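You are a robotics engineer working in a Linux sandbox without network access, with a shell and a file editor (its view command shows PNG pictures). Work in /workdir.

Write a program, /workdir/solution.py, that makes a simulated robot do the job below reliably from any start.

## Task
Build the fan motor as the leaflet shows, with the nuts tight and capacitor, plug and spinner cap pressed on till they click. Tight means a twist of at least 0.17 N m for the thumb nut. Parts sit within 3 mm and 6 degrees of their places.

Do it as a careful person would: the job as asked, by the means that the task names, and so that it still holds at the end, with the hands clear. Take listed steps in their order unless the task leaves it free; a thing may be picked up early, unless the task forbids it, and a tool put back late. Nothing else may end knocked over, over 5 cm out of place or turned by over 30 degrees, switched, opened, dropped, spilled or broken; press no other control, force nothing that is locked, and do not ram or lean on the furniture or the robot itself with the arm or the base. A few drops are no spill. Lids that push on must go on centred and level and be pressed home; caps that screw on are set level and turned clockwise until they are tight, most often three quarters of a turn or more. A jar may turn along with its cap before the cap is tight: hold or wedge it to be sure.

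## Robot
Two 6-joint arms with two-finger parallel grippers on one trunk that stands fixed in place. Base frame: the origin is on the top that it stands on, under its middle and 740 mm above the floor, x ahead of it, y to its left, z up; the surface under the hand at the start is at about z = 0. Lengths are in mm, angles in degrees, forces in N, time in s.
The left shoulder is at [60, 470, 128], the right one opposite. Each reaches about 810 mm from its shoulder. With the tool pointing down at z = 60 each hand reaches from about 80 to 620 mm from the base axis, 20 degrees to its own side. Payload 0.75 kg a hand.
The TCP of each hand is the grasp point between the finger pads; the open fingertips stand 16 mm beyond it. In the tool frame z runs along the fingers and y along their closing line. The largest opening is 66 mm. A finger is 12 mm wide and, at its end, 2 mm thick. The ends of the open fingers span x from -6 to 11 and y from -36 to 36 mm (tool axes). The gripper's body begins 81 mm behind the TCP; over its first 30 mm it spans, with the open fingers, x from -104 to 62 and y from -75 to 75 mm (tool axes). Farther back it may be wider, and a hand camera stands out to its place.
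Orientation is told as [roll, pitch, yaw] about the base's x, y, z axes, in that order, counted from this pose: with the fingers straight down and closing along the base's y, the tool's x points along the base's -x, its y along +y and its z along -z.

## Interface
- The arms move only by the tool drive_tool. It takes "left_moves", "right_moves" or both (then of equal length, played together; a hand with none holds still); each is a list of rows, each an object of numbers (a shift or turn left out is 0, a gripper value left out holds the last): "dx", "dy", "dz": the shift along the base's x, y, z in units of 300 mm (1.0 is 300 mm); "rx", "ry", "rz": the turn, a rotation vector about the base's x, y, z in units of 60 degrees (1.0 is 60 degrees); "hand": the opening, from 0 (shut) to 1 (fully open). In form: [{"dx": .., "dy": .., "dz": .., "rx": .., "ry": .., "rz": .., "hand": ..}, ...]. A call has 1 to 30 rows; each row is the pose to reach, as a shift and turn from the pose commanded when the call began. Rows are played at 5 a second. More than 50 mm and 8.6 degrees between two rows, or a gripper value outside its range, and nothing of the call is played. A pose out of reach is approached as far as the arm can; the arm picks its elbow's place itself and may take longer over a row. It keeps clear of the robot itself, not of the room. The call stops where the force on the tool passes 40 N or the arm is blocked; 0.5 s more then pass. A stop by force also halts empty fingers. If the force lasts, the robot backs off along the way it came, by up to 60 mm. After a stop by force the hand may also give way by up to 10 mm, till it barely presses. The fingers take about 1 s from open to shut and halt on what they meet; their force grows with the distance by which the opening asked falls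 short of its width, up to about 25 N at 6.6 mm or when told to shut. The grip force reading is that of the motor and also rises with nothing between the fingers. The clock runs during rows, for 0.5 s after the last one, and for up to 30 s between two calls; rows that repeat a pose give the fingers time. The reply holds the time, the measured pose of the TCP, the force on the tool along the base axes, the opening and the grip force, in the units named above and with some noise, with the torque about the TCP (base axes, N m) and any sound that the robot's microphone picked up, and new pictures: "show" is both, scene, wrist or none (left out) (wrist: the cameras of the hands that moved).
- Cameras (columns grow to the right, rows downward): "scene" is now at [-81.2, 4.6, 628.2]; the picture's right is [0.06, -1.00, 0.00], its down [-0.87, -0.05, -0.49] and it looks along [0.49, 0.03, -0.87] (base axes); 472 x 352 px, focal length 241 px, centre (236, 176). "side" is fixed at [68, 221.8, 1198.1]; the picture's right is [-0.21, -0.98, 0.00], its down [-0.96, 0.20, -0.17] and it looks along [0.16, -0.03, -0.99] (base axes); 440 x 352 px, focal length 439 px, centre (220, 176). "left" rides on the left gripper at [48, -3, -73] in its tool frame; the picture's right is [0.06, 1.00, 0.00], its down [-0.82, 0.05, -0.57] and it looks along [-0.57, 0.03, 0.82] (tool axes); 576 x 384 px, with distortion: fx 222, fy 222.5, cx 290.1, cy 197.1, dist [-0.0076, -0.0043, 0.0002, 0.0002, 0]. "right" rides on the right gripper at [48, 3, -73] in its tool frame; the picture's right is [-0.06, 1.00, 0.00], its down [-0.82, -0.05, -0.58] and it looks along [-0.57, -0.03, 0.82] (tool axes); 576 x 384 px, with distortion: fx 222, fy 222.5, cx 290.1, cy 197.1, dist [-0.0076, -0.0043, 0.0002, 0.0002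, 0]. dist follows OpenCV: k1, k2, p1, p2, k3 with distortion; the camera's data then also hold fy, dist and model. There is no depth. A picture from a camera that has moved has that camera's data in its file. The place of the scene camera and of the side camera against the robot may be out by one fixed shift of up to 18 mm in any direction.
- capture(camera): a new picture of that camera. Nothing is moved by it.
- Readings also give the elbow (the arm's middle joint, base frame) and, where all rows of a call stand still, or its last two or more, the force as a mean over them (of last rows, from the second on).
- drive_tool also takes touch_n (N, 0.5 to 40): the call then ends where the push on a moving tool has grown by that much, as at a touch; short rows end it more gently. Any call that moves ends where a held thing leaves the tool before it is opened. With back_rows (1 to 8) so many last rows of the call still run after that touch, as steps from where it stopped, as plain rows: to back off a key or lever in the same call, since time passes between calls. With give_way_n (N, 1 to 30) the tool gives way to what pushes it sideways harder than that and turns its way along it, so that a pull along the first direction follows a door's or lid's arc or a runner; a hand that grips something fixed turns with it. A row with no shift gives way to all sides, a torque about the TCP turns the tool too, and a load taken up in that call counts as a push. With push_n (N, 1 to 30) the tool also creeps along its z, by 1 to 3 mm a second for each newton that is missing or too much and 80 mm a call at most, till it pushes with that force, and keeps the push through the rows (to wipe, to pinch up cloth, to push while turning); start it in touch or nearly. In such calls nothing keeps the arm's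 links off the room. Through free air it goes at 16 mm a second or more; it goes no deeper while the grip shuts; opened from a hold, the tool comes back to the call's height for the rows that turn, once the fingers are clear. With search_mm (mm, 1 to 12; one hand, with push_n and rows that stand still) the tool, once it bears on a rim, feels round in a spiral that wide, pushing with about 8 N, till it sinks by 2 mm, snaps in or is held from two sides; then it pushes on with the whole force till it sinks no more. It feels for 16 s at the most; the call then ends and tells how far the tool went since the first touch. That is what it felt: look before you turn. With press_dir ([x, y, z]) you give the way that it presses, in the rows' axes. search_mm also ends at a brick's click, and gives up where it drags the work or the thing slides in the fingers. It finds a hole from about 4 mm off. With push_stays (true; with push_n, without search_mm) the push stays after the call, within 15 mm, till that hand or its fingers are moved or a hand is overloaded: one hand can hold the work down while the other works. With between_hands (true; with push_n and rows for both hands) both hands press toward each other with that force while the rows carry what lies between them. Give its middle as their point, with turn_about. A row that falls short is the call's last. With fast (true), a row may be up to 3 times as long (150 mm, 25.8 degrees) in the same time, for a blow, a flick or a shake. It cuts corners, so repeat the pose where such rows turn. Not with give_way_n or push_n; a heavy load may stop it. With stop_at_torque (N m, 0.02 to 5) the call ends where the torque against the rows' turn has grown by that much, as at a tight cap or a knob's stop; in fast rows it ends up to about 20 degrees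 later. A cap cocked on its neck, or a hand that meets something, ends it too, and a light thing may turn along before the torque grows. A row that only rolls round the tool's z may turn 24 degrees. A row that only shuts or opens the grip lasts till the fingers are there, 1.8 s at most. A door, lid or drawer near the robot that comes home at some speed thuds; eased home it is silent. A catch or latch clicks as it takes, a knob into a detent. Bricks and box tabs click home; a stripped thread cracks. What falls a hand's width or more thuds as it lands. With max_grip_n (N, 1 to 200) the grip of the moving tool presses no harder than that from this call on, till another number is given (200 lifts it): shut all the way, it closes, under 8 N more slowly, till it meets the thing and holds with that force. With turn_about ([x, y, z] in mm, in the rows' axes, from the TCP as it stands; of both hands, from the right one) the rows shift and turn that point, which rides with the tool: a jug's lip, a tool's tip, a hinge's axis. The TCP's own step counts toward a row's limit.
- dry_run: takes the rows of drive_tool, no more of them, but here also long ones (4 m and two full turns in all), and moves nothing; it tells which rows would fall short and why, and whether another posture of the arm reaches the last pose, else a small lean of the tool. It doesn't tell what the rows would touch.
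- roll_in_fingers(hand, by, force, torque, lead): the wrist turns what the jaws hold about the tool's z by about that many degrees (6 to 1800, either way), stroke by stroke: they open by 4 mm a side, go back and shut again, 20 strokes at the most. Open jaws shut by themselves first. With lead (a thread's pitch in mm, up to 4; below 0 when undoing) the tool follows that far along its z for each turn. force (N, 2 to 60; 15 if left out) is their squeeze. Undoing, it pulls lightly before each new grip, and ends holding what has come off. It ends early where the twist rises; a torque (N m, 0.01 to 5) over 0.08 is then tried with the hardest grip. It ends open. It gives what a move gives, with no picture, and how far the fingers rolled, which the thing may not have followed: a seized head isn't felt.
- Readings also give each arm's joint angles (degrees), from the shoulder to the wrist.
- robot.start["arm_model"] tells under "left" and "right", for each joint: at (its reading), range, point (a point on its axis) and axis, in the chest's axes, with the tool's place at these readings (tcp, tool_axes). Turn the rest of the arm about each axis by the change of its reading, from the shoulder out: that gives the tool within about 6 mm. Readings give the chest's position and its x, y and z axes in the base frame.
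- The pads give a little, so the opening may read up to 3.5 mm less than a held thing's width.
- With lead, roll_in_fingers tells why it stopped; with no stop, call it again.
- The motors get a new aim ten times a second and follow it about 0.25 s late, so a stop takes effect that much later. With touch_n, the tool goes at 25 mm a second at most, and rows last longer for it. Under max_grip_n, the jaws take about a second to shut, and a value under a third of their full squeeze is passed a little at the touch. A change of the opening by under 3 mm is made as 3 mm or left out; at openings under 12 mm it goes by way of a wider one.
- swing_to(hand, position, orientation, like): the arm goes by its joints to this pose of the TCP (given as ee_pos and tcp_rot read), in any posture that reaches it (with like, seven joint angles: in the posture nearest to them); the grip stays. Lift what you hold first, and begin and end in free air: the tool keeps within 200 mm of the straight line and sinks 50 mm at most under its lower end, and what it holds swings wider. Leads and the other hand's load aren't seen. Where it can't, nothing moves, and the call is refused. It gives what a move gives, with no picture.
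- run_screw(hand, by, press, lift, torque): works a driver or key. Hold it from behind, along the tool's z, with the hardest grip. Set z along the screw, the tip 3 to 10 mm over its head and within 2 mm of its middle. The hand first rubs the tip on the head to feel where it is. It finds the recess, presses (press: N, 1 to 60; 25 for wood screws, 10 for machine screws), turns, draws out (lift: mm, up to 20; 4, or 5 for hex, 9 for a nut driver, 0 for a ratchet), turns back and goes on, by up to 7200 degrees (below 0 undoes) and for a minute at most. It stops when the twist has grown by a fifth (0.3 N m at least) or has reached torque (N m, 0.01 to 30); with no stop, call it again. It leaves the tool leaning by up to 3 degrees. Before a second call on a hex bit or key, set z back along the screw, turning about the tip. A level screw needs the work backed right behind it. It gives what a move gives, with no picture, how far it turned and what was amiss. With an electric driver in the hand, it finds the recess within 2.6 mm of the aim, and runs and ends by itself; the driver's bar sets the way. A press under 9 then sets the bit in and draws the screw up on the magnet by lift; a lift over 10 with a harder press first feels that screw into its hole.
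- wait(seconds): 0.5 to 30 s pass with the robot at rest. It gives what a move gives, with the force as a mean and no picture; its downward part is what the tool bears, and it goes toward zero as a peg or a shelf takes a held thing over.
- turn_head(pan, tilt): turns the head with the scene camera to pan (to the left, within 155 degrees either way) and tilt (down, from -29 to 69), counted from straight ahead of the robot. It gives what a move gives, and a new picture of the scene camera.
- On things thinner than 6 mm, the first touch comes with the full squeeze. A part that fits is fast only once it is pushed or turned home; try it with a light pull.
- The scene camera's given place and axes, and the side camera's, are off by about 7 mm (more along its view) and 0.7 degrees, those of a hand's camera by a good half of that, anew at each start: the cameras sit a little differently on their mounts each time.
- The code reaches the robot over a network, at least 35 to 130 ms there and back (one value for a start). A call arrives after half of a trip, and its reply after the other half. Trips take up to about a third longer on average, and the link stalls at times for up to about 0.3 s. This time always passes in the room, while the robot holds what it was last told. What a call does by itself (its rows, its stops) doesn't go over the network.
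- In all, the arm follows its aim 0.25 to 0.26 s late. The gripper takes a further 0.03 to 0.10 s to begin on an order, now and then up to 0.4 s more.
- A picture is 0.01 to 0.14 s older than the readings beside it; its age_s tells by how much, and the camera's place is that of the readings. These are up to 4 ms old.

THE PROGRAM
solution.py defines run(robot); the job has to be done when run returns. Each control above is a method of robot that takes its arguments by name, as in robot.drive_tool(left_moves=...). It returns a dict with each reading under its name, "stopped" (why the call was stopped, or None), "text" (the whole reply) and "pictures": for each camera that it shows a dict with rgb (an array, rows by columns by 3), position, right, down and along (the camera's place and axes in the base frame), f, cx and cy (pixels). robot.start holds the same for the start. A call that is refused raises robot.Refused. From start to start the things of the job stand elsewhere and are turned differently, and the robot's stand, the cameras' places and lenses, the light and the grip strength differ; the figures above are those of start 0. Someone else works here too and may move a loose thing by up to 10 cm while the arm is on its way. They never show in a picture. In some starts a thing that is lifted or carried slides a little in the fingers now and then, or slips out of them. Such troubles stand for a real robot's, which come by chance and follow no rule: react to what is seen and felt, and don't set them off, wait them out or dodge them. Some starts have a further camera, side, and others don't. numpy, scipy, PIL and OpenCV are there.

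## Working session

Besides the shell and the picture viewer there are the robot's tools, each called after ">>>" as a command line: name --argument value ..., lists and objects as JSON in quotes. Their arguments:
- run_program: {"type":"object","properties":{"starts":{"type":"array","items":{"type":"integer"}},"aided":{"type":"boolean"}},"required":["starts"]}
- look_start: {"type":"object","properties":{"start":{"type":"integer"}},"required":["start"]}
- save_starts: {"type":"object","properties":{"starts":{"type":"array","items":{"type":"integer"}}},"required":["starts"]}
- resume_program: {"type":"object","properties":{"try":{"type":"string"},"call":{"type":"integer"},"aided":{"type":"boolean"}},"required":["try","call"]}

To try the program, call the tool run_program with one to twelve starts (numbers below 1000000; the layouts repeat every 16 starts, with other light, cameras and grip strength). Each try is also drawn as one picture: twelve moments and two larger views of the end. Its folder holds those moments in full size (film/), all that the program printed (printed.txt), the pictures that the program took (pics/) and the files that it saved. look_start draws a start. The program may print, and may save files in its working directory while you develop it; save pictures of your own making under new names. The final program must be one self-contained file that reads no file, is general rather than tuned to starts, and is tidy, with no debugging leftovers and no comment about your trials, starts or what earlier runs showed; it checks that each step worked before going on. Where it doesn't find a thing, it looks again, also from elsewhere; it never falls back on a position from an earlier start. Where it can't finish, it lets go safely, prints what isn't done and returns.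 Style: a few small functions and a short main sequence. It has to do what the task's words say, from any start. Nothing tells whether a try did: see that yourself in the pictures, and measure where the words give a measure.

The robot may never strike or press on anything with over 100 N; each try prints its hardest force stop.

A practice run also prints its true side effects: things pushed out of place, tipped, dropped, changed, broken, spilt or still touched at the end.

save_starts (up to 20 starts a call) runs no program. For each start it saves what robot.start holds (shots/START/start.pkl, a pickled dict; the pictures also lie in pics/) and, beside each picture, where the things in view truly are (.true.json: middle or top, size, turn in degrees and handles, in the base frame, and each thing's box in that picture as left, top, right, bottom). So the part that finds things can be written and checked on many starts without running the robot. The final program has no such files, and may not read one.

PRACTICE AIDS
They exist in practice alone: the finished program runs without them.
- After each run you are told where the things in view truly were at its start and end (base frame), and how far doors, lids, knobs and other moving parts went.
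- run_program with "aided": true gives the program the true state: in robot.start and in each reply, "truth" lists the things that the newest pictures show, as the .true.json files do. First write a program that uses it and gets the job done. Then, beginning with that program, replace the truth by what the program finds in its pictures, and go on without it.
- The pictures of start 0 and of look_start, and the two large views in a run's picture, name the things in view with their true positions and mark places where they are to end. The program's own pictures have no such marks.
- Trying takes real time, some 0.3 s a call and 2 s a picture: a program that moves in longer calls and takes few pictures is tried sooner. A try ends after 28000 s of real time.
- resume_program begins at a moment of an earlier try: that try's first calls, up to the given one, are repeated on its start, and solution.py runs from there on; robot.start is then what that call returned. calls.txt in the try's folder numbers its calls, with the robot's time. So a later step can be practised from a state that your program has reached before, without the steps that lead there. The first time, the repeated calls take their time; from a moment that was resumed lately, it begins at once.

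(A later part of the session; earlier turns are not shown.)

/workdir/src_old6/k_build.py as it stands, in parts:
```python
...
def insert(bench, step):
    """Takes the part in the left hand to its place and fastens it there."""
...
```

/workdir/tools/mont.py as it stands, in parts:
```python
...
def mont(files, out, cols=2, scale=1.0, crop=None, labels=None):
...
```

```bash
cd /workdir; cat src/e_view.py src/i_bench.py; ls runs | tail -30
```

```text
# ---------------------------------------------------------------- pictures

PAINT_MEANS, PAINT_SPREADS = np.split(np.array(list(COLOURS.values()), np.float32), 2, axis=1)
TO_COLOUR = np.array([[1 / 3, -0.56, 0.83], [1 / 3, -0.27, -1.39], [1 / 3, 0.83, 0.56]], np.float32)


def likeness(colours, paints):
    """From 0 to 1, how well colours agree with paints."""
    off = (colours - PAINT_MEANS[paints]) / PAINT_SPREADS[paints]
    return (1 + np.einsum('...i,...i', off, off) / 9) ** -4


def paint_density(colours):
    """How likely each paint is to show these colours, with the paints along the first axis."""
    paints = np.arange(len(PAINT)).reshape((-1,) + (1,) * (colours.ndim - 1))
    return likeness(colours, paints) / PAINT_SPREADS.prod(axis=1)[paints]


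def lens(focal, x, y, fy=None):
    return np.array([(focal, 0, x), (0, fy or focal, y), (0, 0, 1.0)])


class View:
    """A hand camera's picture, with the camera's pose and the part of the picture that the hand leaves free."""

    def __init__(self, arm, picture):
        self.arm, self.read, self.gap = arm, arm.joints - arm.offsets, arm.gap
        self.lens = lens(picture['f'], picture['cx'], picture['cy'], picture.get('fy'))
        rgb = np.ascontiguousarray(picture['rgb'])
        self.image = cv2.GaussianBlur(cv2.undistort(rgb, self.lens, np.float64(picture.get('dist', [0] * 5))), (0, 0), 0.5)
        self.place()
        self.table = self.table_colour(arm.white)

    def place(self):
        self.tool = self.arm.chain(self.read + self.arm.offsets)[0]
        self.at = self.tool @ self.arm.mount
        self.free = np.ones(self.image.shape[:2], np.uint8)
        for finger in finger_corners(self.gap):
            pixels = np.rint(self.project(apply(self.tool, finger))).astype(np.int32)
            cv2.fillConvexPoly(self.free, cv2.convexHull(pixels), 0)
        self.free = cv2.erode(self.free, np.ones((7, 7), np.uint8), borderValue=0)

    @property
    def hand(self):
        """The fingers and what they hold, as pairs of solid and pose."""
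        fingers = [(FINGER, self.tool @ np.diag([1, side, 1, 1]) @ shift(y=self.gap / 2)) for side in (1, -1)]
        return fingers + [(self.arm.load.kind, self.tool @ self.arm.load.at)] if self.arm.load else fingers

    def without(self, things):
        """The free part of the picture, less what shows things higher than the board."""
        mask = self.free.copy()
        for solid, at in things:
            triangles = solid.facing(at, self.at[:3, 3])
            triangles = triangles[(triangles[..., 2].max(axis=1) > 12.5) | (solid not in (BASE, BOARD))]
            for corners in np.rint(self.project(triangles).clip(-3000, 3000)).astype(np.int32):
                cv2.fillConvexPoly(mask, corners, 0)
        return cv2.erode(mask, None)

    def table_colour(self, white):
        """The commonest colour at the table's level is the table's; a hue known before narrows the choice."""
        below = self.at[:3, 3] * [1, 1, 0] + np.mgrid[-200:200:5, -200:200:5, :1].reshape(3, -1).T
        below = below[self.shows(below) & (below[:, 0] > 50) & (below[:, 0] < 500)]
        colours = np.log(self.sample(self.project(np.r_[below, [self.at[:3, 3]]])[None])[0] + np.float32(10)) @ TO_COLOUR
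        near = np.abs(colours[:, 1] + 0.375) < 0.275 if white is None else np.linalg.norm(colours[:, 1:] - white[1:], axis=1) < 0.08
        return np.float32(np.median(colours[near] if near.sum() > 50 else colours if white is None else [white], axis=0))

    def colours(self, rgb):
        return np.log(rgb + np.float32(10)) @ TO_COLOUR - self.table

    def mean_colour(self, points):
        return self.colours(self.sample(self.project(points)[None])[0]).mean(axis=0)

    def project(self, points):
        pixels = apply(inverse(self.at), points) @ self.lens.T
        return pixels[..., :2] / np.maximum(pixels[..., 2:], 1e-3)

    def sample(self, pixels, image=None):
        """The picture, or a map of the same size, at pixels given as rows by columns by 2."""
        pixels = pixels.clip(-9, 9999).astype(np.float32)
        return cv2.remap(self.image if image is None else image, pixels, None, cv2.INTER_LINEAR)

    def shows(self, points):
        return self.sample(self.project(points)[None], self.free)[0] > 0 if len(points) else np.zeros(0, bool)

    def outline(self, solid, at, others=(), masked=True):
        index, paints = solid.outline(at, self.at, others)
        points = apply(at, solid.points[index])
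        seen = self.shows(points) if masked else np.all(np.abs(self.project(points) / self.lens[:2, 2] - 1) < 0.93, axis=1)
        return index[seen], paints[seen]

    def contrast(self, solid, at):
        """Above 0 where the picture is lighter at a solid's light paints than at its dark ones."""
        eye = self.at[:3, 3]
        areas = np.sum(solid.areas * unit(apply(inverse(at), eye) - solid.triangles[:, 0]), axis=1).clip(0)
        points, which = solid.scatter(areas / (np.bincount(solid.paints, areas)[solid.paints] + 20), 400)
        points = apply(at, points)
        seen = self.shows(points) & ~hidden(points, solid.facing(at, eye), self.at)
        expected = PAINT_MEANS[solid.paints[which], 0]
        lightness = self.colours(self.sample(self.project(points)[None])[0])[:, 0]
        return np.sum((expected - np.sum(expected * seen) / max(seen.sum(), 1)) * lightness * seen) / (seen.sum() + 3)

    def lines(self, points, tangents):
        """Where pieces of edge lie in the picture, the direction to their left, and their length."""
        pixels = self.project(points)
        along = self.project(points + tangents) - pixels
        return pixels, unit(along)[:, ::-1] * [1, -1], np.linalg.norm(along, axis=1)

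    def match(self, pixels, normals, paints, spread):
        """How far to its left each piece of edge is found in the picture, and from 0 to 1 how surely."""
        taps = np.arange(-np.ceil(2.5 * spread) - 2, np.ceil(2.5 * spread) + 2.1, 0.5, dtype=np.float32)
        across = pixels[:, None] + taps[:, None] * normals[:, None]
        beside = 0.8 * normals[:, None, ::-1] * [1, -1]
        profile = (self.sample(across + beside).astype(np.float32) + self.sample(across - beside)) / 2
        slope = profile[:, 5:-1] - profile[:, 1:-5]
        slope = np.sqrt(np.einsum('...i,...i', slope, slope) / 12)
        before, here, after = slope[:, :-2], slope[:, 1:-1], slope[:, 2:]
        row, tap = np.nonzero((here > before) & (here >= after))
        before, here, after = before[row, tap], here[row, tap], after[row, tap]
        offset = taps[tap + 4] + 0.25 * (before - after) / (before - 2 * here + after)
        weight = here ** 2 / (here ** 2 + 16) * np.exp(-0.5 * (offset / spread) ** 2)
        for paint, side in ((paints[row, 0], tap + 7), (paints[row, 1], tap + 1)):
            weight *= np.where(paint < 0, 1, 0.4 + 0.6 * np.sqrt(likeness(self.colours(profile[row, side]), paint)))
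        best, order = np.zeros((2, len(pixels))), weight.argsort()
        best[:, row[order]] = offset[order], weight[order]
        return best

    def equations(self, solid, at, outline, spread):
        """The normal equations for the step that nudges a solid onto its edges, and the length of edge that was
        found and that was sought."""
        index, paints = outline
        if not len(index):
            return np.zeros((6, 6)), np.zeros(6), np.zeros(2)
        points = apply(at, solid.points[index])
        pixels, normals, length = self.lines(points, solid.tangents[index] @ at[:3, :3].T)
        offset, weight = self.match(pixels, normals, paints, spread)
        local = apply(inverse(self.at), points)
        pull = normals * self.lens[0, 0] / local[:, 2:]
        pull = np.c_[pull, -np.sum(pull * local[:, :2], axis=1) / local[:, 2]] @ self.at[:3, :3].T
        slopes = np.c_[pull, np.cross(points - at[:3, 3], pull)]
        weighted = slopes.T * weight * length.clip(0, 3) / (3 * spread ** 2)
        return weighted @ slopes, weighted @ offset, np.array([weight @ length, length.sum()])


Fit = collections.namedtuple('Fit', 'at information share length')


def fit(solid, views, expected, prior, others=(), spreads=(2.5, 2, 1.5, 1.2, 1, 0.8, 0.8), start=None, masked=True):
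    """Fits a solid to its edges. Gives its pose as the last view has it (the views' places disagree a little),
    what the pictures tell of that, the share of its edges that was found, and their length in pixels."""
    spring = stiffness(0.8, 0.3) * (1 if len(views) > 1 else 1e6)
    at = expected if start is None else start
    own = [at] * len(views)
    for number, spread in enumerate(spreads):
        if number % 4 == 0:
            outlines = [view.outline(solid, place, others, masked) for view, place in zip(views, own)]
        terms = [view.equations(solid, place, outline, spread) for view, place, outline in zip(views, own, outlines)]
        gives = [np.linalg.inv(matrix + spring) for matrix, _, _ in terms]
        pulls = [vector + matrix @ difference(place, at) for (matrix, vector, _), place in zip(terms, own)]
        information = sum(spring @ give @ matrix for give, (matrix, _, _) in zip(gives, terms))
        pull = sum(spring @ give @ pull for give, pull in zip(gives, pulls)) + prior @ difference(expected, at)
        step = np.linalg.solve(information + prior, pull)
        own = [nudged(at, give @ (pull + spring @ step)) for give, pull in zip(gives, pulls)]
        at = nudged(at, step)
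    found, sought = sum(lengths for _, _, lengths in terms)
    return Fit(own[-1], information, found / (sought + 1e-9), sought)


class Patch:
    """A view turned toward a spot and scaled to a thing's radius, as maps of how much each pixel speaks for an edge
    in each of 8 directions and for each paint. Known things in front of the spot leave it blank."""
    SIZE = 100

    def __init__(self, view, spot, radius, known=()):
        camera, size = aimed(view.at[:3, 3], spot), self.SIZE
        distance = np.linalg.norm(spot - camera[:3, 3])
        self.pixel = (radius + 5) / 34
        own = lens(distance / self.pixel, size / 2 - 0.5, size / 2 - 0.5)
        self.view, self.eye, self.projection = view, camera[:3, 3], own @ inverse(camera)[:3]
        warp = own @ camera[:3, :3].T @ view.at[:3, :3] @ np.linalg.inv(view.lens)
        rgb = cv2.warpPerspective(view.image, lens(2, 0.5, 0.5) @ warp, (2 * size, 2 * size))
        rgb = cv2.resize(np.float32(rgb), (size, size), interpolation=cv2.INTER_AREA)
        behind, covered = self.scenery(camera, own, distance, radius, known)
        self.free = cv2.erode(cv2.warpPerspective(view.free, warp, (size, size)) * ~covered, None, borderValue=0)
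        density = paint_density(view.colours(rgb))
        expected = np.take_along_axis(density, behind[None], 0)[0] + 0.15 * density[:2].sum(0) + 0.1 * density.mean(0)
        paints = np.log((density + 2) / (expected + 2)).clip(-2, 2) / 2
        self.maps = np.float32(np.r_[self.edges(rgb, distance / view.lens[0, 0]), paints] * self.free).ravel()

    def scenery(self, camera, own, distance, radius, known):
        """The paint that known things show at each pixel, and where they stand in front of the spot."""
        grid = np.stack([*np.mgrid[0.5:self.SIZE:2, 0.5:self.SIZE:2][::-1], np.ones((self.SIZE // 2,) * 2)], -1)
        points = apply(camera, grid.reshape(-1, 3) @ np.linalg.inv(own).T * distance)
        fronts = [solid.front(at, self.eye) for solid, at in known]
        triangles = [apply(at, solid.triangles[front]) for (solid, at), front in zip(known, fronts)]
        paints = np.concatenate([solid.paints[front] for (solid, _), front in zip(known, fronts)] + [[0]])
        ratio, which = cast(points, np.concatenate(triangles + [np.zeros((0, 3, 3))]), camera)
        maps = np.where(ratio > 0, paints[which], 0), ratio > distance / (distance - radius)
        return [m.reshape(grid.shape[:2]).repeat(2, 0).repeat(2, 1) for m in maps]

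    def edges(self, rgb, source_pixel):
        gx, gy = (cv2.Sobel(rgb, -1, dx, 1 - dx) * max(source_pixel / self.pixel, 1) / 8 for dx in (1, 0))
        xx, xy, yy = (np.einsum('ijk,ijk->ij', a, b) / 3 for a, b in ((gx, gx), (gx, gy), (gy, gy)))
        maps = []
        for angle in np.arange(8) * np.pi / 8:
            c, s = np.float32([np.cos(angle), np.sin(angle)])
            across = (xx * s * s - 2 * xy * c * s + yy * c * c) / (xx + yy + 1e-3)
            maps.append(cv2.GaussianBlur(cv2.dilate(across ** 4 * (xx + yy) / (xx + yy + 30), None), (0, 0), 1) - 0.45)
        return maps

    def score(self, solid, poses):
        """How much speaks for a solid at each of a stack of poses: by its edges, by its paints; and how much might."""
        toward = np.einsum('nij,ni->nj', poses[:, :3, :3], self.eye - apply(poses, solid.middle))
        directions, which = np.unique((toward @ DIRECTIONS.T).argmax(axis=1), return_inverse=True)
        points, paints, sizes = (np.array(column)[which] for column in zip(*map(solid.sketch, directions)))
        projection = np.float32(self.projection @ poses)
        local = projection[:, None, :, :3] @ np.swapaxes(points, 2, 3)
        spots = local[:, ::2] + projection[:, None, :, 3:]
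        spots = spots[:, :, :2] / spots[:, :, 2:]
        along = local[:, 1, :2] - spots[:, 0] * local[:, 1, 2:]
        bins = np.rint(np.arctan2(along[:, 1], along[:, 0]) * (8 / np.pi)).astype(np.int32) % 8
        spots = (spots + 0.5).clip(0, self.SIZE - 1).astype(np.int32)
        cells = spots[:, :, 1] * self.SIZE + spots[:, :, 0]
        sizes = sizes / [self.pixel, 8 * self.pixel ** 2]
        found = self.maps[np.stack([bins, 8 + paints], axis=1) * self.SIZE ** 2 + cells].mean(axis=2) * sizes
        return np.c_[found, np.sum(self.free.ravel()[cells].mean(axis=2) * sizes, axis=1)]


def climb(solid, patches, poses, rounds, settle=lambda tried: tried):
    """Random search from a stack of poses. Each round keeps so many, tries so many shaken copies of each, and
    shakes by so many mm and degrees. Gives the poses that are left, the best first."""
    def rate(poses):
        return sum(patch.score(solid, poses)[:, :2].sum(axis=1) for patch in patches)
    scores = rate(poses)
    for keep, copies, mm, degrees in rounds:
        kept = poses[np.argsort(-scores)[:keep]]
        steps = RANDOM.normal(size=(len(kept), copies, 6)) * np.r_[np.ones(3) * mm, np.radians(np.ones(3) * degrees)]
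        steps[:, 0] = 0
        steps, parents = steps.reshape(-1, 6), kept.repeat(copies, axis=0)
        rotations = Rotation.from_rotvec(steps[:, 3:]).as_matrix() @ parents[:, :3, :3]
        tried = settle(pose(rotations, apply(parents, solid.middle) + steps[:, :3] - rotations @ solid.middle))
        scores = rate(tried).reshape(len(kept), copies)
        poses, scores = tried[np.arange(len(kept)) * copies + scores.argmax(axis=1)], scores.max(axis=1)
    return poses[np.argsort(-scores)]


# ---------------------------------------------------------------- the bench and what lies on it

def hand_pose(x, y, z, yaw=0, tilt=0):
    return shift(x, y, z) @ turn(Z, yaw) @ turn(Y, -tilt) @ FINGERS_DOWN


PARKED = {'left': hand_pose(250, 420, 260, -20), 'right': hand_pose(250, -400, 260, 20)}
OVERVIEW = {
    'left': ((310, 170, 220, 0, 5), (310, 30, 210, 0, 10), (160, 20, 210, 0, 0), (240, 90, 210, -90, 10),
             (290, 230, 210, -90, 20), (330, 190, 210, -180, 0), (280, 90, 210, 80, 0), (150, 170, 220, 0, -10),
             (260, 340, 220, 0, -5), (330, 500, 220, 0, 0)),
    'right': ((320, -260, 220, 0, 5), (150, -220, 220, 0, -10), (300, -200, 210, -80, 0), (300, -60, 210, 0, 10),
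              (230, 20, 210, 45, 25), (270, 30, 210, 85, 25), (320, -50, 210, 130, 15)),
}
SURE, LIKELY = 0.6, 0.48
TABLE = (30, -480), (640, 720)
LOOKS = np.array([turn(Y, tilt) @ FINGERS_DOWN @ shift(-8, 0, -away) for away in (85, 130, 190) for tilt in (0, 20, -20)])

# The paints that give some kinds away, and the inner and outer radius of the ring that these paints fill.
LARGE_KINDS = (((IMPELLER,), ('blue',), 0, 86), ((YOKE,), ('iron', 'black', 'grey'), 39, 54),
               ((SHIELD,), ('grey', 'steel', 'white'), 45, 54), ((ROTOR,), ('steel', 'grey', 'iron'), 0, 21))
SMALL_KINDS = (((RED_POLE, YELLOW_POLE), ('red', 'copper'), 0, 12), ((YELLOW_POLE, NUT, SPACER), ('brass', 'yellow'), 0, 9),
               ((BEARING, PLUG, CAP, CAPACITOR, COLLAR), ('white', 'grey', 'steel', 'black', 'iron'), 0, 15))


class Bench:
    """The two arms, and what is known of the table: fixed things, built-in parts, loose parts and other clutter."""

    def __init__(self, robot, needed):
        self.left, self.right = self.arms = Arm(robot, 'left'), Arm(robot, 'right')
        self.needed, self.working = collections.Counter(needed), self.left
        self.fixed, self.leaflets, self.built, self.loose, self.lost = {}, [], [], [], []
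        self.clutter, self.bumps = 160, 0

    def things(self, but=()):
        return [*self.fixed.items(), *[(part.kind, part.at) for part in self.leaflets + self.built + self.loose if part not in but]]

    def near(self, spot, but=()):
        """The known things close enough to a spot to hide it or show behind it."""
        return [(kind, at) for kind, at in self.things(but) if np.linalg.norm((at[:3, 3] - spot)[:2]) < kind.radius + 70]

    def relief(self, but=()):
        """What the hand keeps clear of; a lost part may still be where it was."""
        lost = [(part.kind, part.at) for part in self.lost if part.kind in self.missing()]
        return Relief([(MAST, np.eye(4)), *self.things(but), *lost], self.clutter)

    def ground(self):
        return Relief([*self.fixed.items(), *[(part.kind, part.at) for part in self.built]])

    def missing(self):
        return self.needed - collections.Counter(part.kind for part in self.loose + self.built + [arm.load for arm in self.arms] if part)

    def go(self, arm, goal, **options):
        """Takes a hand to a pose over whatever is in the way, or may have been put there; the other hand makes room."""
        if arm is not self.working:
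            self.go(self.working, PARKED[self.working.side])
            self.working = arm
        tallest = max(kind.corners[:, 2].max() for kind in [RED_POLE, *self.missing(), *[part.kind for part in self.loose]])
        if arm.drive(route(arm, goal, self.relief(), tallest + 25 + 50 * min(self.bumps, 2)), **options):
            self.bumps += 1
            arm.move(shift(z=30) @ arm.tool)
            raise Mishap('the hand met something on its way')
        if np.linalg.norm((arm.tool - goal)[:3, 3]) > 60:
            arm.shunned.append(goal)
            raise Mishap('the arm could not get past the robot itself')

    def look(self, arm, goal, **options):
        self.go(arm, goal, show='wrist', **options)
        return seen_by(arm)

    def look_at(self, spot, views):
        """A close view of a spot, from another side than the views that there are."""
        relief, choices = self.relief(), []
        tools = shift(*spot + 12 * Z) @ YAWS[:, None] @ LOOKS
        rays = apply(tools.reshape(-1, 4, 4), self.left.mount[:3, 3]) - (spot + 12 * Z)
        sight = spot + 12 * Z + rays[:, None] * np.linspace(0.15, 0.8, 14)[:, None]
        cost = np.linalg.norm(rays, axis=1) / 60 + 2 * np.any(relief.under(sight) > sight[..., 2].clip(70), axis=1)
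        cost += 3 * (relief.under(tools[..., :3, 3], 75) > tools[..., 2, 3] - 2 * TIP).ravel()
        for view in close_views(views, spot):
            cost += 3 * (1 - np.linalg.norm(unit(rays) - unit(view.at[:3, 3] - spot), axis=1) / 0.45).clip(0)
        for arm in self.arms:
            total = cost + costs(arm, tools @ shift(z=10), 66, relief).ravel() + 1.5 * (arm is not self.working)
            choices.append((total.min(), arm, tools.reshape(-1, 4, 4)[total.argmin()]))
        total, arm, tool = min(choices, key=lambda choice: choice[0])
        return [self.look(arm, tool, opening=66)] if np.isfinite(total) else []

    def look_closer(self, spots, views):
        """More views, till each spot shows in two close ones."""
        views, waiting = list(views), [spot for spot in spots for _ in range(2)]
        while waiting:
            arm = self.working
            spot = waiting.pop(np.argmin([np.linalg.norm(spot - arm.tool[:3, 3]) + 900 * (arm.sign * spot[1] < -40) for spot in waiting]))
            if len(close_views(views, spot)) < 2:
                views += self.look_at(spot, views)
        return views

    def overview(self):
        """Views of the whole table, from a little elsewhere each time."""
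        views, aside = [], shift(*RANDOM.uniform(-20, 20, 2) * bool(self.fixed), 30 * bool(self.built))
        for arm in sorted(self.arms, key=lambda arm: arm.sign):
            views += [self.look(arm, aside @ hand_pose(*place), opening=66) for place in OVERVIEW[arm.side]]
            arm.white = np.median([view.table for view in views if view.arm is arm], axis=0)
        for view in views:
            view.table = view.table_colour(view.arm.white)
        return views

    def survey(self):
        """Looks the whole table over for the parts that are missing or in doubt."""
        views = self.overview()
        if not self.fixed:
            self.fixed = Calibration(self.arms, views).places
            self.leaflets = [Part(LEAFLET, at) for at in Hints(views, self.things(), (340, -800), TABLE[1], 4).leaflets()]
        self.loose = [part for part in self.loose if part.quality > SURE]
        hints = Hints(views, self.things(), *TABLE)
        self.take_stock(hints, views, LARGE_KINDS)
        self.clutter = hints.heights()
        spots = itertools.islice(hints.spots(self.missing_paints(), 0, 12), self.missing().total() + 6)
        views = self.look_closer(spots, views)
        hints = Hints(views, self.things(), *TABLE)
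        self.take_stock(hints, views, LARGE_KINDS + SMALL_KINDS)
        self.clutter = hints.heights()

    def take_inventory(self):
        """Surveys the table till all parts are known, as one may be moved meanwhile; doubtful ones get another look."""
        for _ in range(3):
            self.survey()
            for part in [part for part in self.loose if part.quality < SURE]:
                self.loose.remove(part)
                self.search(part)
            log('INVENTORY', len(self.loose), 'missing', [kind.name for kind in self.missing()])
            if not self.missing():
                return

    def search(self, lost):
        """Looks for a part that has gone missing: on the motor if it last was there, then farther and farther around."""
        spot, views, ground = lost.middle * [1, 1, 0], [], self.ground()
        self.lost = [Part(lost.kind, ground.settle(lost.kind, lost.at))]
        if ground.under(spot, 9) > 22:
            views = self.look_closer([self.lost[0].middle], [])
            seen = [track(lost.kind, view, at, stiffness(3, 5), self.near(spot)) for view in views for at in (lost.at, self.lost[0].at)]
            log('  on the motor', np.array([part.quality for part in seen]))
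            self.loose += sorted((part for part in seen if part.quality > SURE - 0.05), key=lambda part: part.quality)[-1:]
        for radius, count in ((0, 1), (85, 4), (175, 6)):
            if self.missing():
                for at in YAWS[::len(YAWS) // count]:
                    views += self.look_at(spot + radius * at[:3, 0], views)
                bounds = np.clip(spot[:2] + np.outer([-1, 1], max(radius, 60) + 90), (-120, TABLE[0][1]), TABLE[1])
                hints = Hints(views, self.things(), *bounds)
                views = self.look_closer(itertools.islice(hints.spots(self.missing_paints(), 0, 12), 2 + count // 6), views)
                self.take_stock(Hints(views, self.things(), *bounds), views, LARGE_KINDS + SMALL_KINDS)

    def missing_paints(self):
        return {paint for kinds, paints, _, _ in LARGE_KINDS + SMALL_KINDS if set(kinds) & set(self.missing()) for paint in paints}

    def take_stock(self, hints, views, groups):
        """Adds the missing parts of these groups that the views show."""
        ground, leaflets = self.ground(), Relief([(part.kind, part.at) for part in self.leaflets])
        for part in self.loose:
            hints.forget(part.kind, part.at)
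        found = []
        for kinds, *marks in groups:
            wanted = collections.Counter({kind: self.missing()[kind] for kind in kinds})
            for spot in itertools.islice(hints.spots(*marks), wanted.total() + 6):
                if not +wanted:
                    break
                parts = [part for part in recognise(kinds, views, spot, ground, self.near(spot))
                         if part.quality > LIKELY and leaflets.under(part.middle) < 30]
                log('  spot', spot[:2], *[f'{p.kind.name} q {p.quality:.2f} ev {p.evidence:.0f} {p.middle.round()} t{angle_between(p.at[:3, 2], Z):.0f};' for p in parts[:2]])
                if parts and (parts[0].quality > SURE + 0.05 or any(map(parts[0].overlaps, found))):
                    hints.forget(parts[0].kind, parts[0].at)
                    wanted[parts[0].kind] -= parts[0].quality > SURE
                found += parts
        found = [part for part in found if all(part.evidence > 0.75 * other.evidence for other in found if part.overlaps(other))]
        for part in sorted(found, key=lambda part: -part.quality - np.log(abs(part.evidence))):
            if self.missing()[part.kind] and not any(map(part.overlaps, self.loose)):
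                self.loose.append(part)
                hints.forget(part.kind, part.at)


def seen_by(arm):
    pictures = arm.reply['pictures'] or arm.robot.capture(camera=arm.side)['pictures']
    return View(arm, pictures[arm.side])


def close_views(views, spot):
    near = [view for view in views if np.linalg.norm(view.at[:3, 3] - spot) < 235 and view.shows(spot + 15 * DIRECTIONS[70::5]).all()]
    return best_views(near, spot, 15, 2) if near else []
021_start97
021_start98
022_start110
022_start111
022_start113
023_start0
024_start100
024_start102
024_start103
024_start105
024_start106
024_start107
024_start108
024_start109
024_start112
024_start114
024_start126
024_start127
025_start116
025_start117
025_start118
025_start120
025_start121
025_start122
025_start124
025_start125
025_start129
025_start130
025_start142
025_start143
```

```bash
cd /workdir; ls runs/025_start118 runs/025_start118/film; cat runs/025_start118/printed.txt; sed -n '430,500p' runs/025_start118/calls.txt | cut -c1-200; ls runs/025_start118/pics | grep png | awk -F_ '$1>=425 && $1<=500' | tr '\n' ' '; cat tools/mont.py; cat tools/logs.py
```

```text
runs/025_start118:
calls.txt
film
film.png
pics
printed.txt
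solution.py

runs/025_start118/film:
00_0s.png
01_58s.png
02_94s.png
03_202s.png
04_292s.png
05_498s.png
06_701s.png
07_1021s.png
08_1200s.png
09_1489s.png
10_1742s.png
11_2140s.png
Stopped, as the bearing is no longer where it was. Not fitted: bearing, end shield, thumb nut, thumb nut, thumb nut, thumb nut, plug, capacitor, drive collar, impeller, spinner cap
430 1277.8 s drive_tool
431 1278.8 s drive_tool
432 1280.0 s drive_tool
433 1281.8 s drive_tool
434 1287.6 s drive_tool
435 1289.4 s drive_tool
436 1291.2 s drive_tool
437 1295.2 s drive_tool
438 1299.9 s drive_tool
439 1306.1 s drive_tool
440 1308.9 s drive_tool
441 1313.0 s drive_tool
442 1318.8 s drive_tool
443 1323.8 s drive_tool
444 1328.3 s drive_tool
445 1334.3 s drive_tool
446 1338.3 s drive_tool
447 1343.4 s drive_tool
448 1346.9 s drive_tool
449 1356.8 s drive_tool
450 1362.5 s drive_tool
451 1367.5 s drive_tool
452 1368.7 s drive_tool
453 1374.7 s drive_tool
454 1375.5 s drive_tool
455 1381.5 s drive_tool
456 1385.5 s drive_tool
457 1391.4 s drive_tool
458 1394.2 s drive_tool
459 1398.5 s drive_tool
460 1404.2 s drive_tool
461 1405.1 s drive_tool
462 1412.2 s drive_tool
463 1416.6 s drive_tool
464 1421.6 s drive_tool
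465 1426.6 s drive_tool
466 1431.5 s drive_tool
467 1435.9 s drive_tool
468 1442.9 s drive_tool
469 1445.7 s drive_tool
470 1449.9 s drive_tool
471 1453.1 s drive_tool
472 1459.0 s drive_tool
473 1461.7 s drive_tool
474 1467.5 s drive_tool
475 1469.9 s drive_tool
476 1482.1 s drive_tool
477 1484.7 s drive_tool
478 1489.1 s drive_tool
479 1493.5 s drive_tool
480 1498.0 s drive_tool
481 1502.8 s drive_tool
482 1506.4 s drive_tool
483 1510.5 s drive_tool
484 1514.7 s drive_tool
485 1519.9 s drive_tool
486 1522.3 s drive_tool
487 1527.5 s drive_tool
488 1531.4 s drive_tool
489 1535.6 s drive_tool
490 1540.8 s drive_tool
491 1542.6 s drive_tool
492 1546.6 s drive_tool
493 1551.8 s drive_tool
494 1557.1 s drive_tool
495 1562.3 s drive_tool
496 1566.3 s drive_tool
497 1571.4 s drive_tool
498 1576.1 s drive_tool
499 1580.5 s drive_tool
500 1589.0 s drive_tool
428_right.png 431_right.png 436_right.png 440_left.png 447_left.png 449_left.png 450_left.png 463_left.png 466_left.png 472_left.png 473_left.png 475_left.png 479_left.png 480_left.png 486_left.png 487_left.png 489_left.png 490_left.png 491_left.png 493_left.png 494_left.png 495_left.png 496_left.png 497_left.png 499_left.png import sys, cv2, numpy as np
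def mont(files, out, cols=2, scale=1.0, crop=None, labels=None):
    ims=[]
    for i,f in enumerate(files):
        im=cv2.imread(f) if isinstance(f,str) else f.copy()
        if im is None: im=np.zeros((352,472,3),np.uint8)
        if crop: im=im[crop[1]:crop[3],crop[0]:crop[2]]
        if scale!=1: im=cv2.resize(im,None,fx=scale,fy=scale,interpolation=cv2.INTER_CUBIC if scale>1 else cv2.INTER_AREA)
        im=np.ascontiguousarray(im)
        lab=labels[i] if labels else (f[-28:] if isinstance(f,str) else '')
        cv2.putText(im,lab,(3,12),cv2.FONT_HERSHEY_SIMPLEX,0.42,(0,255,0),1)
        ims.append(im)
    h=max(i.shape[0] for i in ims); w=max(i.shape[1] for i in ims)
    rows=(len(ims)+cols-1)//cols
    M=np.zeros((rows*h,cols*w,3),np.uint8)
    for k,im in enumerate(ims):
        r,c=divmod(k,cols); M[r*h:r*h+im.shape[0],c*w:c*w+im.shape[1]]=im
    cv2.imwrite(out,M)
if __name__=='__main__':
    import argparse
    a=argparse.ArgumentParser(); a.add_argument('files',nargs='+'); a.add_argument('-o',default='view/m.png'); a.add_argument('-c',type=int,default=2); a.add_argument('-s',type=float,default=1); a.add_argument('--crop',type=int,nargs=4)
    a=a.parse_args(); mont(a.files,a.o,a.c,a.s,a.crop)
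from dev import *
def loadlog(run):
    f=open(f'/workdir/runs/{run}/log.pkl','rb'); L=[]
    while True:
        try: L.append(pickle.load(f))
        except (EOFError,pickle.UnpicklingError): break
    for cam in ('left','right','scene','side'):
        fs=sorted(glob.glob(f'/workdir/runs/{run}/pics/*_{cam}.png'),key=lambda f:int(os.path.basename(f).split('_')[0]))
        ps=[l[2]['pictures'][cam] for l in L if cam in l[2]['pictures']]
        for p,f in zip(ps,fs): p['file']=f
    return L
def withrgb(p): return dict(p,rgb=np.ascontiguousarray(cv2.imread(p['file'])[...,::-1]))
def full(o): return dict(o,pictures={k:withrgb(p) for k,p in o['pictures'].items() if 'file' in p})
class Stub:
    def __init__(s,L): s.start=L[0][2]
```

```bash
cd /workdir; grep -n -i "impeller" runs/025_start142/*.txt | head; grep -n "hold IMPELLER\|hold impeller\|SEEN impeller\|refit impeller" runs/024_start*/dev.txt | cut -c1-220; cat src/c_models.py | sed -n 1,147p | grep -n -i -A12 "impeller" | head -60
```

```text
runs/024_start100/dev.txt:724:[818 1999s]    refit impeller q 0.94 [0.12 0.13] [ 1.07 -1.04  0.06  0.16 -0.05 -0.19]
runs/024_start100/dev.txt:728:[822 2005s]    hold impeller gap 40.3 len 1681 [0.24] [ 0.3  -0.03  0.57  0.07  0.08 -4.66] 
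runs/024_start100/dev.txt:729:[825 2018s]    hold impeller gap 40.3 len 1731 [0.4] [ 0.18  0.03  0.01 -0.19 -0.01 -0.49] 
runs/024_start100/dev.txt:738:[833 2031s]  SEEN impeller released at -0.0 [0.9] [-0.69 -0.34  0.1   0.53  0.77  1.93] sits 
runs/024_start102/dev.txt:821:[915 2155s]    refit impeller q 1.07 [0.13 0.16] [ 1.37 -0.08  0.9   0.31  0.04 -0.07]
runs/024_start102/dev.txt:826:[920 2163s]    hold impeller gap 40.9 len 1707 [0.53] [ 0.07  0.32 -0.42  0.14  0.11 -2.67] 
runs/024_start102/dev.txt:827:[923 2176s]    hold impeller gap 40.9 len 1715 [0.45] [-0.09  0.    0.13 -0.    0.06 -0.09] 
runs/024_start102/dev.txt:835:[930 2185s]    hold impeller gap 40.9 len 1716 [0.44] [-0.01  0.02 -0.03  0.   -0.04 -0.01] 
runs/024_start102/dev.txt:845:[940 2200s]  SEEN impeller released at 0.5 [0.92] [ 0.49 -0.27  0.17  0.55  0.57  1.58] sits 
runs/024_start103/dev.txt:818:[917 2182s]    refit impeller q 0.97 [0.1  0.11] [ 1.23 -1.32  0.71  0.19  0.07 -0.08]
runs/024_start103/dev.txt:822:[921 2189s]    hold impeller gap 40.3 len 1603 [0.18] [ 0.36  0.52  0.    0.18  0.1  -1.52] 
runs/024_start103/dev.txt:823:[924 2202s]    hold impeller gap 40.3 len 1628 [0.18] [ 0.61  0.39 -0.17  0.39  0.41 -0.99] 
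runs/024_start103/dev.txt:831:[931 2214s]  SEEN impeller released at 0.8 [0.91] [ 0.4  -0.02 -0.03  0.62  0.11  4.6 ] sits 
runs/024_start105/dev.txt:865:[959 2202s]    refit impeller q 0.99 [0.08 0.08] [ 1.83 -0.08  0.73  0.25 -0.26  0.15]
runs/024_start105/dev.txt:871:[965 2211s]    hold impeller gap 40.7 len 1649 [0.41] [ 0.64  0.39 -0.53 -0.11  0.09 -1.07] 
runs/024_start105/dev.txt:872:[967 2222s]    hold impeller gap 40.7 len 1688 [0.43] [ 0.14  0.01  0.21  0.08 -0.   -2.03] 
runs/024_start105/dev.txt:882:[976 2236s]  SEEN impeller released at 0.4 [0.93] [-0.15 -0.85  0.03  0.17 -0.92 -0.07] sits 
runs/024_start106/dev.txt:853:[971 2348s]    refit impeller q 1.09 [0.16 0.17] [ 0.16 -0.51  0.96  0.18  0.01 -0.19]
runs/024_start106/dev.txt:859:[978 2358s]    hold impeller gap 40.5 len 1741 [0.52] [ 0.36  0.38  0.01  0.16  0.25 -3.59] 
runs/024_start106/dev.txt:860:[981 2371s]    hold impeller gap 40.5 len 1725 [0.51] [-0.08  0.02  0.06 -0.04  0.   -0.07] 
runs/024_start106/dev.txt:870:[990 2386s]  SEEN impeller released at 0.2 [1.03] [ 0.11  0.85 -0.44  0.16  0.28 -0.05] sits 
runs/024_start107/dev.txt:748:[818 1990s]    refit impeller q 1.00 [0.1  0.17] [-0.71  0.31  0.8   0.06 -0.09 -0.01]
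runs/024_start107/dev.txt:754:[825 1999s]    hold impeller gap 40.7 len 1553 [0.47] [ 0.37  0.22 -0.7   0.03  0.18 -2.12] 
runs/024_start107/dev.txt:755:[827 2010s]    hold impeller gap 40.7 len 1546 [0.35] [-0.21  0.06  0.32 -0.13 -0.07 -0.04] 
runs/024_start107/dev.txt:765:[836 2024s]  SEEN impeller released at -0.2 [0.85] [-0.1   0.31 -0.43  0.95  0.39 -0.09] sits 
runs/024_start109/dev.txt:870:[961 2331s]    refit impeller q 1.09 [0.1  0.07] [-0.45  0.31  0.22  0.05 -0.11 -0.18]
runs/024_start109/dev.txt:874:[965 2338s]    hold impeller gap 40.3 len 1418 [0.26] [-0.24  0.08 -0.4  -0.29  1.86 -1.18] 
runs/024_start109/dev.txt:875:[968 2351s]    hold impeller gap 40.3 len 1412 [0.21] [-0.2  -0.08  0.31  0.14 -0.29 -0.6 ] 
runs/024_start109/dev.txt:885:[977 2366s]  SEEN impeller released at 0.2 [0.89] [ 0.39 -0.47  0.02  0.4   0.59  3.85] sits 
runs/024_start112/dev.txt:783:[858 2016s]    refit impeller q 0.99 [0.19 0.04] [ 0.19 -0.45  1.17  0.18 -0.16 -0.06]
runs/024_start112/dev.txt:788:[863 2024s]    hold impeller gap 40.6 len 1615 [0.38] [ 0.21  0.49 -0.78  0.16 -0.02 -3.26] 
runs/024_start112/dev.txt:789:[866 2036s]    hold impeller gap 40.6 len 1633 [0.42] [ 0.1   0.05  0.12  0.04 -0.09 -0.25] 
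runs/024_start112/dev.txt:799:[875 2050s]  SEEN impeller released at 0.2 [0.92] [ 0.12 -0.51  0.13  0.18 -0.07 -0.19] sits 
runs/024_start114/dev.txt:829:[911 2155s]    refit impeller q 1.02 [0.05 0.05] [ 0.61 -0.14  1.15  0.07 -0.05  0.07]
runs/024_start114/dev.txt:833:[915 2162s]    hold impeller gap 40.6 len 1394 [0.52] [-1.37 -0.01 -0.39 -0.16  0.04 -3.88] 
runs/024_start114/dev.txt:834:[917 2173s]    hold impeller gap 40.6 len 1374 [0.45] [-0.21 -0.16  0.39  0.28  0.11  0.03] 
runs/024_start114/dev.txt:843:[925 2185s]  SEEN impeller released at 0.0 [0.91] [-0.25 -0.38 -0.41  0.45 -0.87  1.42] sits 
runs/024_start126/dev.txt:1117:[1185 2533s]    refit impeller q 1.03 [0.1  0.18] [0.88 0.57 1.12 0.12 0.07 0.04]
runs/024_start126/dev.txt:1121:[1189 2539s]    hold impeller gap 40.6 len 1666 [0.53] [ 0.41  0.44 -0.27  0.08  0.09 -2.16] 
runs/024_start126/dev.txt:1122:[1191 2550s]    hold impeller gap 40.6 len 1660 [0.54] [-0.09  0.04  0.08 -0.09  0.04 -0.05] 
runs/024_start126/dev.txt:1132:[1200 2564s]  SEEN impeller released at 0.0 [1.06] [ 0.5   0.48 -0.   -0.69 -1.22  3.05] sits 
runs/024_start127/dev.txt:806:[889 2226s]    refit impeller q 0.91 [0.12 0.06] [ 0.53 -0.56  0.18  0.19 -0.25 -0.02]
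runs/024_start127/dev.txt:811:[894 2234s]    hold impeller gap 40.9 len 1703 [0.34] [-0.27  0.3  -0.65 -0.17  0.1  -0.02] 
runs/024_start127/dev.txt:812:[896 2245s]    hold impeller gap 40.9 len 1708 [0.37] [ 0.19 -0.03 -0.11  0.07  0.09 -0.02] 
runs/024_start127/dev.txt:822:[906 2261s]  SEEN impeller released at 0.5 [0.84] [-0.53 -0.85  0.3  -0.62  0.11  0.39] sits 
90:def impeller_model():
91-    half = np.array([(19.3, 10.4, 7.6), (42.5, 30.9, 8.7), (67.5, 44, 8.1), (81.5, 40.2, 6.7), (100.2, 15.2, 2.4)])
92-    edge = np.r_[half * [1, -1, -1], half[::-1]] + 13 * Z
93-    spine = edge * [0.99, 0, 0] + 13 * Z
94-    blade = loft([spine - Z, edge - Z, edge + Z, spine + Z], 'blue')
95-    return tube(4.2, 21, 0, 26, 'blue', 32) + placed(blade, *[turn(Z, a) for a in (0, 120, 240)])
96-
97-
98-def cap_model():
99-    return lathe([(0, 12), (4, 12), (4, 0), (13, 0), (13, 12), (11.7, 18), (6.2, 23), (0, 23)], 'white')
100-
101-
102-def finger_corners(gap):
--
145:IMPELLER = Kind('impeller', impeller_model(), 3, True, spacing=3)
146-CAP = Kind('spinner cap', cap_model(), ROUND, rests=(-Z, Z, X))
147-BOXES = PLUG, CAPACITOR
```

```bash
cd /workdir; R=runs/025_start118/pics; python3 - <<'E'
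import sys; sys.path.insert(0,'tools')
from mont import mont
import cv2
R='runs/025_start118/pics/'
names=['440','447','449','450','463','466','472','473','475']
ims=[cv2.imread(R+n+'_left.png')[::-1,::-1] for n in names]
mont(ims,'view/m.png',3,1.15,(90,0,490,384),names)
E
```

```text
(no output)
```

View /workdir/view/m.png

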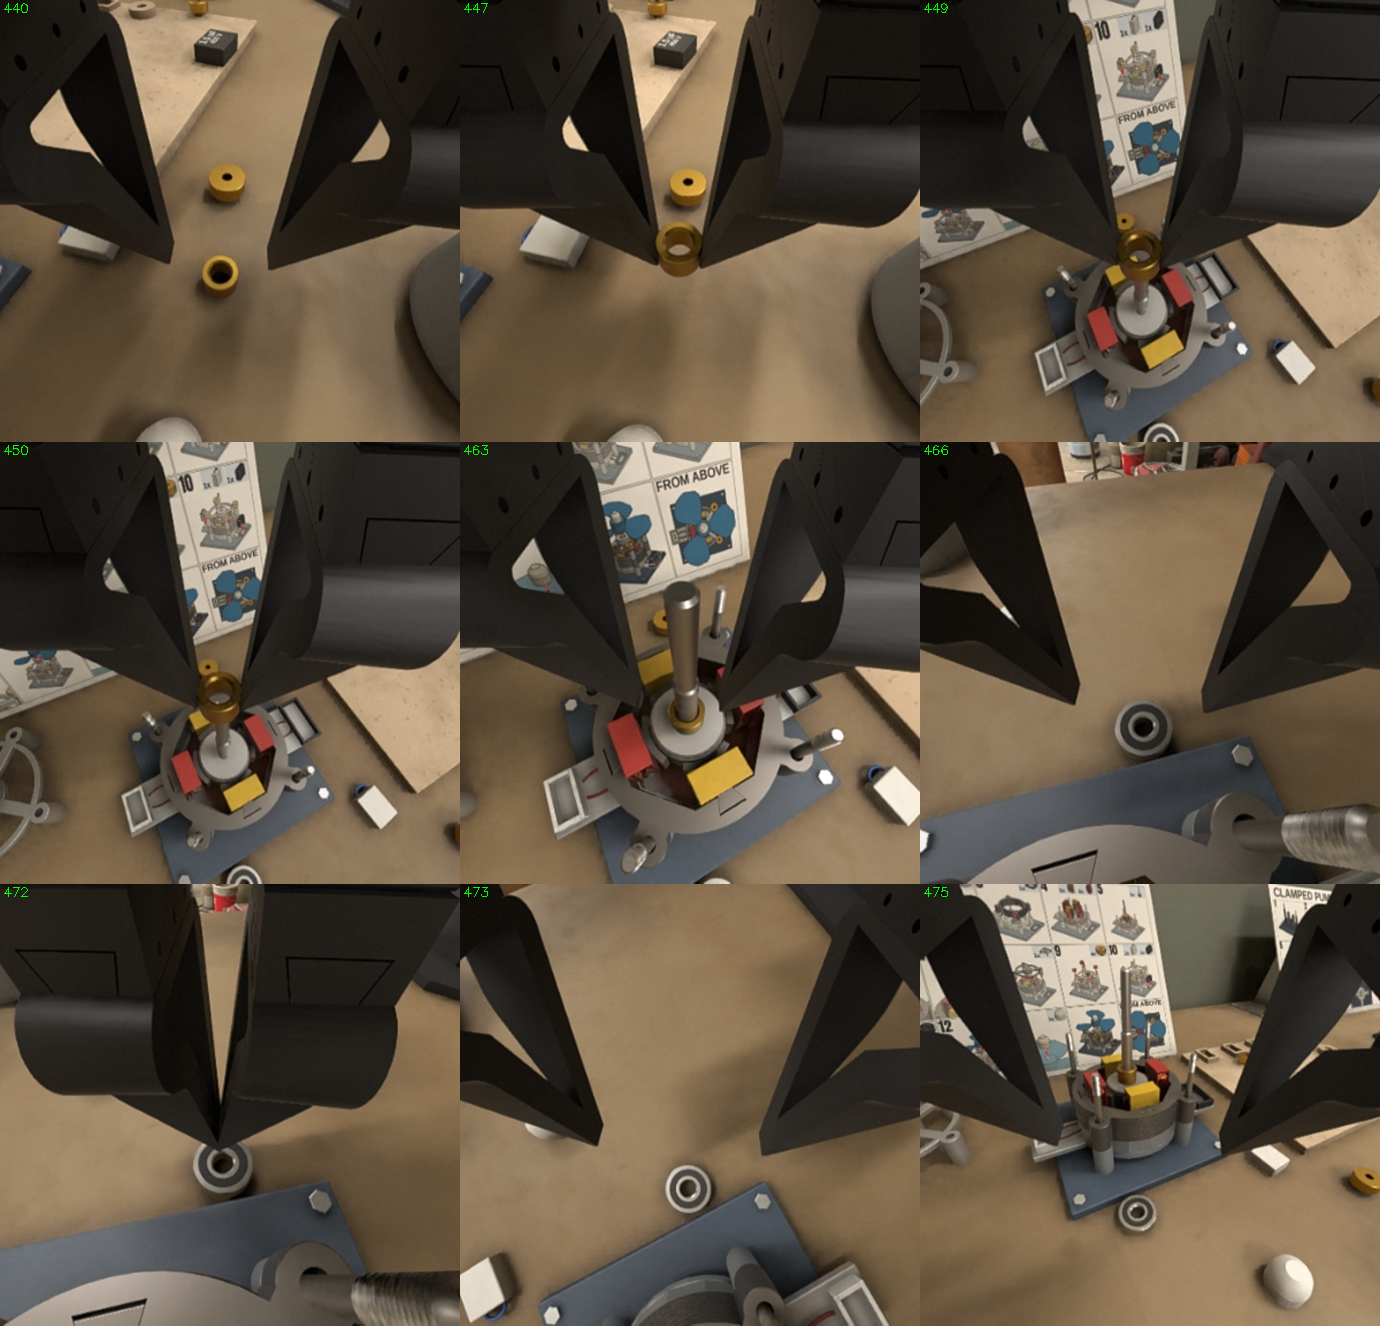

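```bash
cd /workdir; python3 - <<'E'
import sys,glob,os; sys.path.insert(0,'tools')
from mont import mont
import cv2
R='runs/025_start118/pics/'
fs=sorted((f for f in glob.glob(R+'*.png') if int(os.path.basename(f).split('_')[0])>=479),key=lambda f:int(os.path.basename(f).split('_')[0]))
print([os.path.basename(f)[:-4] for f in fs])
fs=fs[:20]
ims=[cv2.imread(f)[::-1,::-1] for f in fs]
mont(ims,'view/m.png',5,0.75,(70,0,510,384),[os.path.basename(f) for f in fs])
E
```

```text
['479_left', '480_left', '486_left', '487_left', '489_left', '490_left', '491_left', '493_left', '494_left', '495_left', '496_left', '497_left', '499_left', '501_left', '502_left', '503_left', '506_left', '508_left', '510_left', '511_left', '512_left', '513_left', '515_left', '516_left', '518_left', '519_left', '520_left', '521_left', '522_left', '524_left', '525_left', '526_left', '528_left', '530_left', '533_right', '535_right', '536_right', '537_right', '538_right', '539_right', '540_right', '543_left', '544_left', '545_left', '547_left', '548_left', '549_left', '552_left', '553_left', '555_left', '556_left', '558_left', '559_left', '562_right', '564_right', '565_right', '566_right', '567_right', '570_right', '571_right', '573_right', '574_right', '575_right', '576_right', '577_right', '578_right', '582_left', '583_left', '584_left', '586_left', '587_left', '588_left', '591_left', '592_left', '593_left', '595_left', '597_right', '599_right', '601_right', '602_right', '603_right', '606_right', '607_right', '608_right', '609_right', '610_right', '611_right', '612_right', '613_right', '618_left', '619_left', '620_left', '622_left', '623_left', '624_left', '627_left', '628_left', '629_left', '630_left', '632_left', '633_left', '636_right', '638_right', '639_right', '640_right', '642_right', '645_right',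 '648_left', '649_left', '651_left', '657_left', '658_left', '660_left', '662_left', '664_left', '667_left', '669_left', '671_left', '673_left', '675_left', '676_left', '678_left', '680_left', '681_left', '683_left', '685_left']
```

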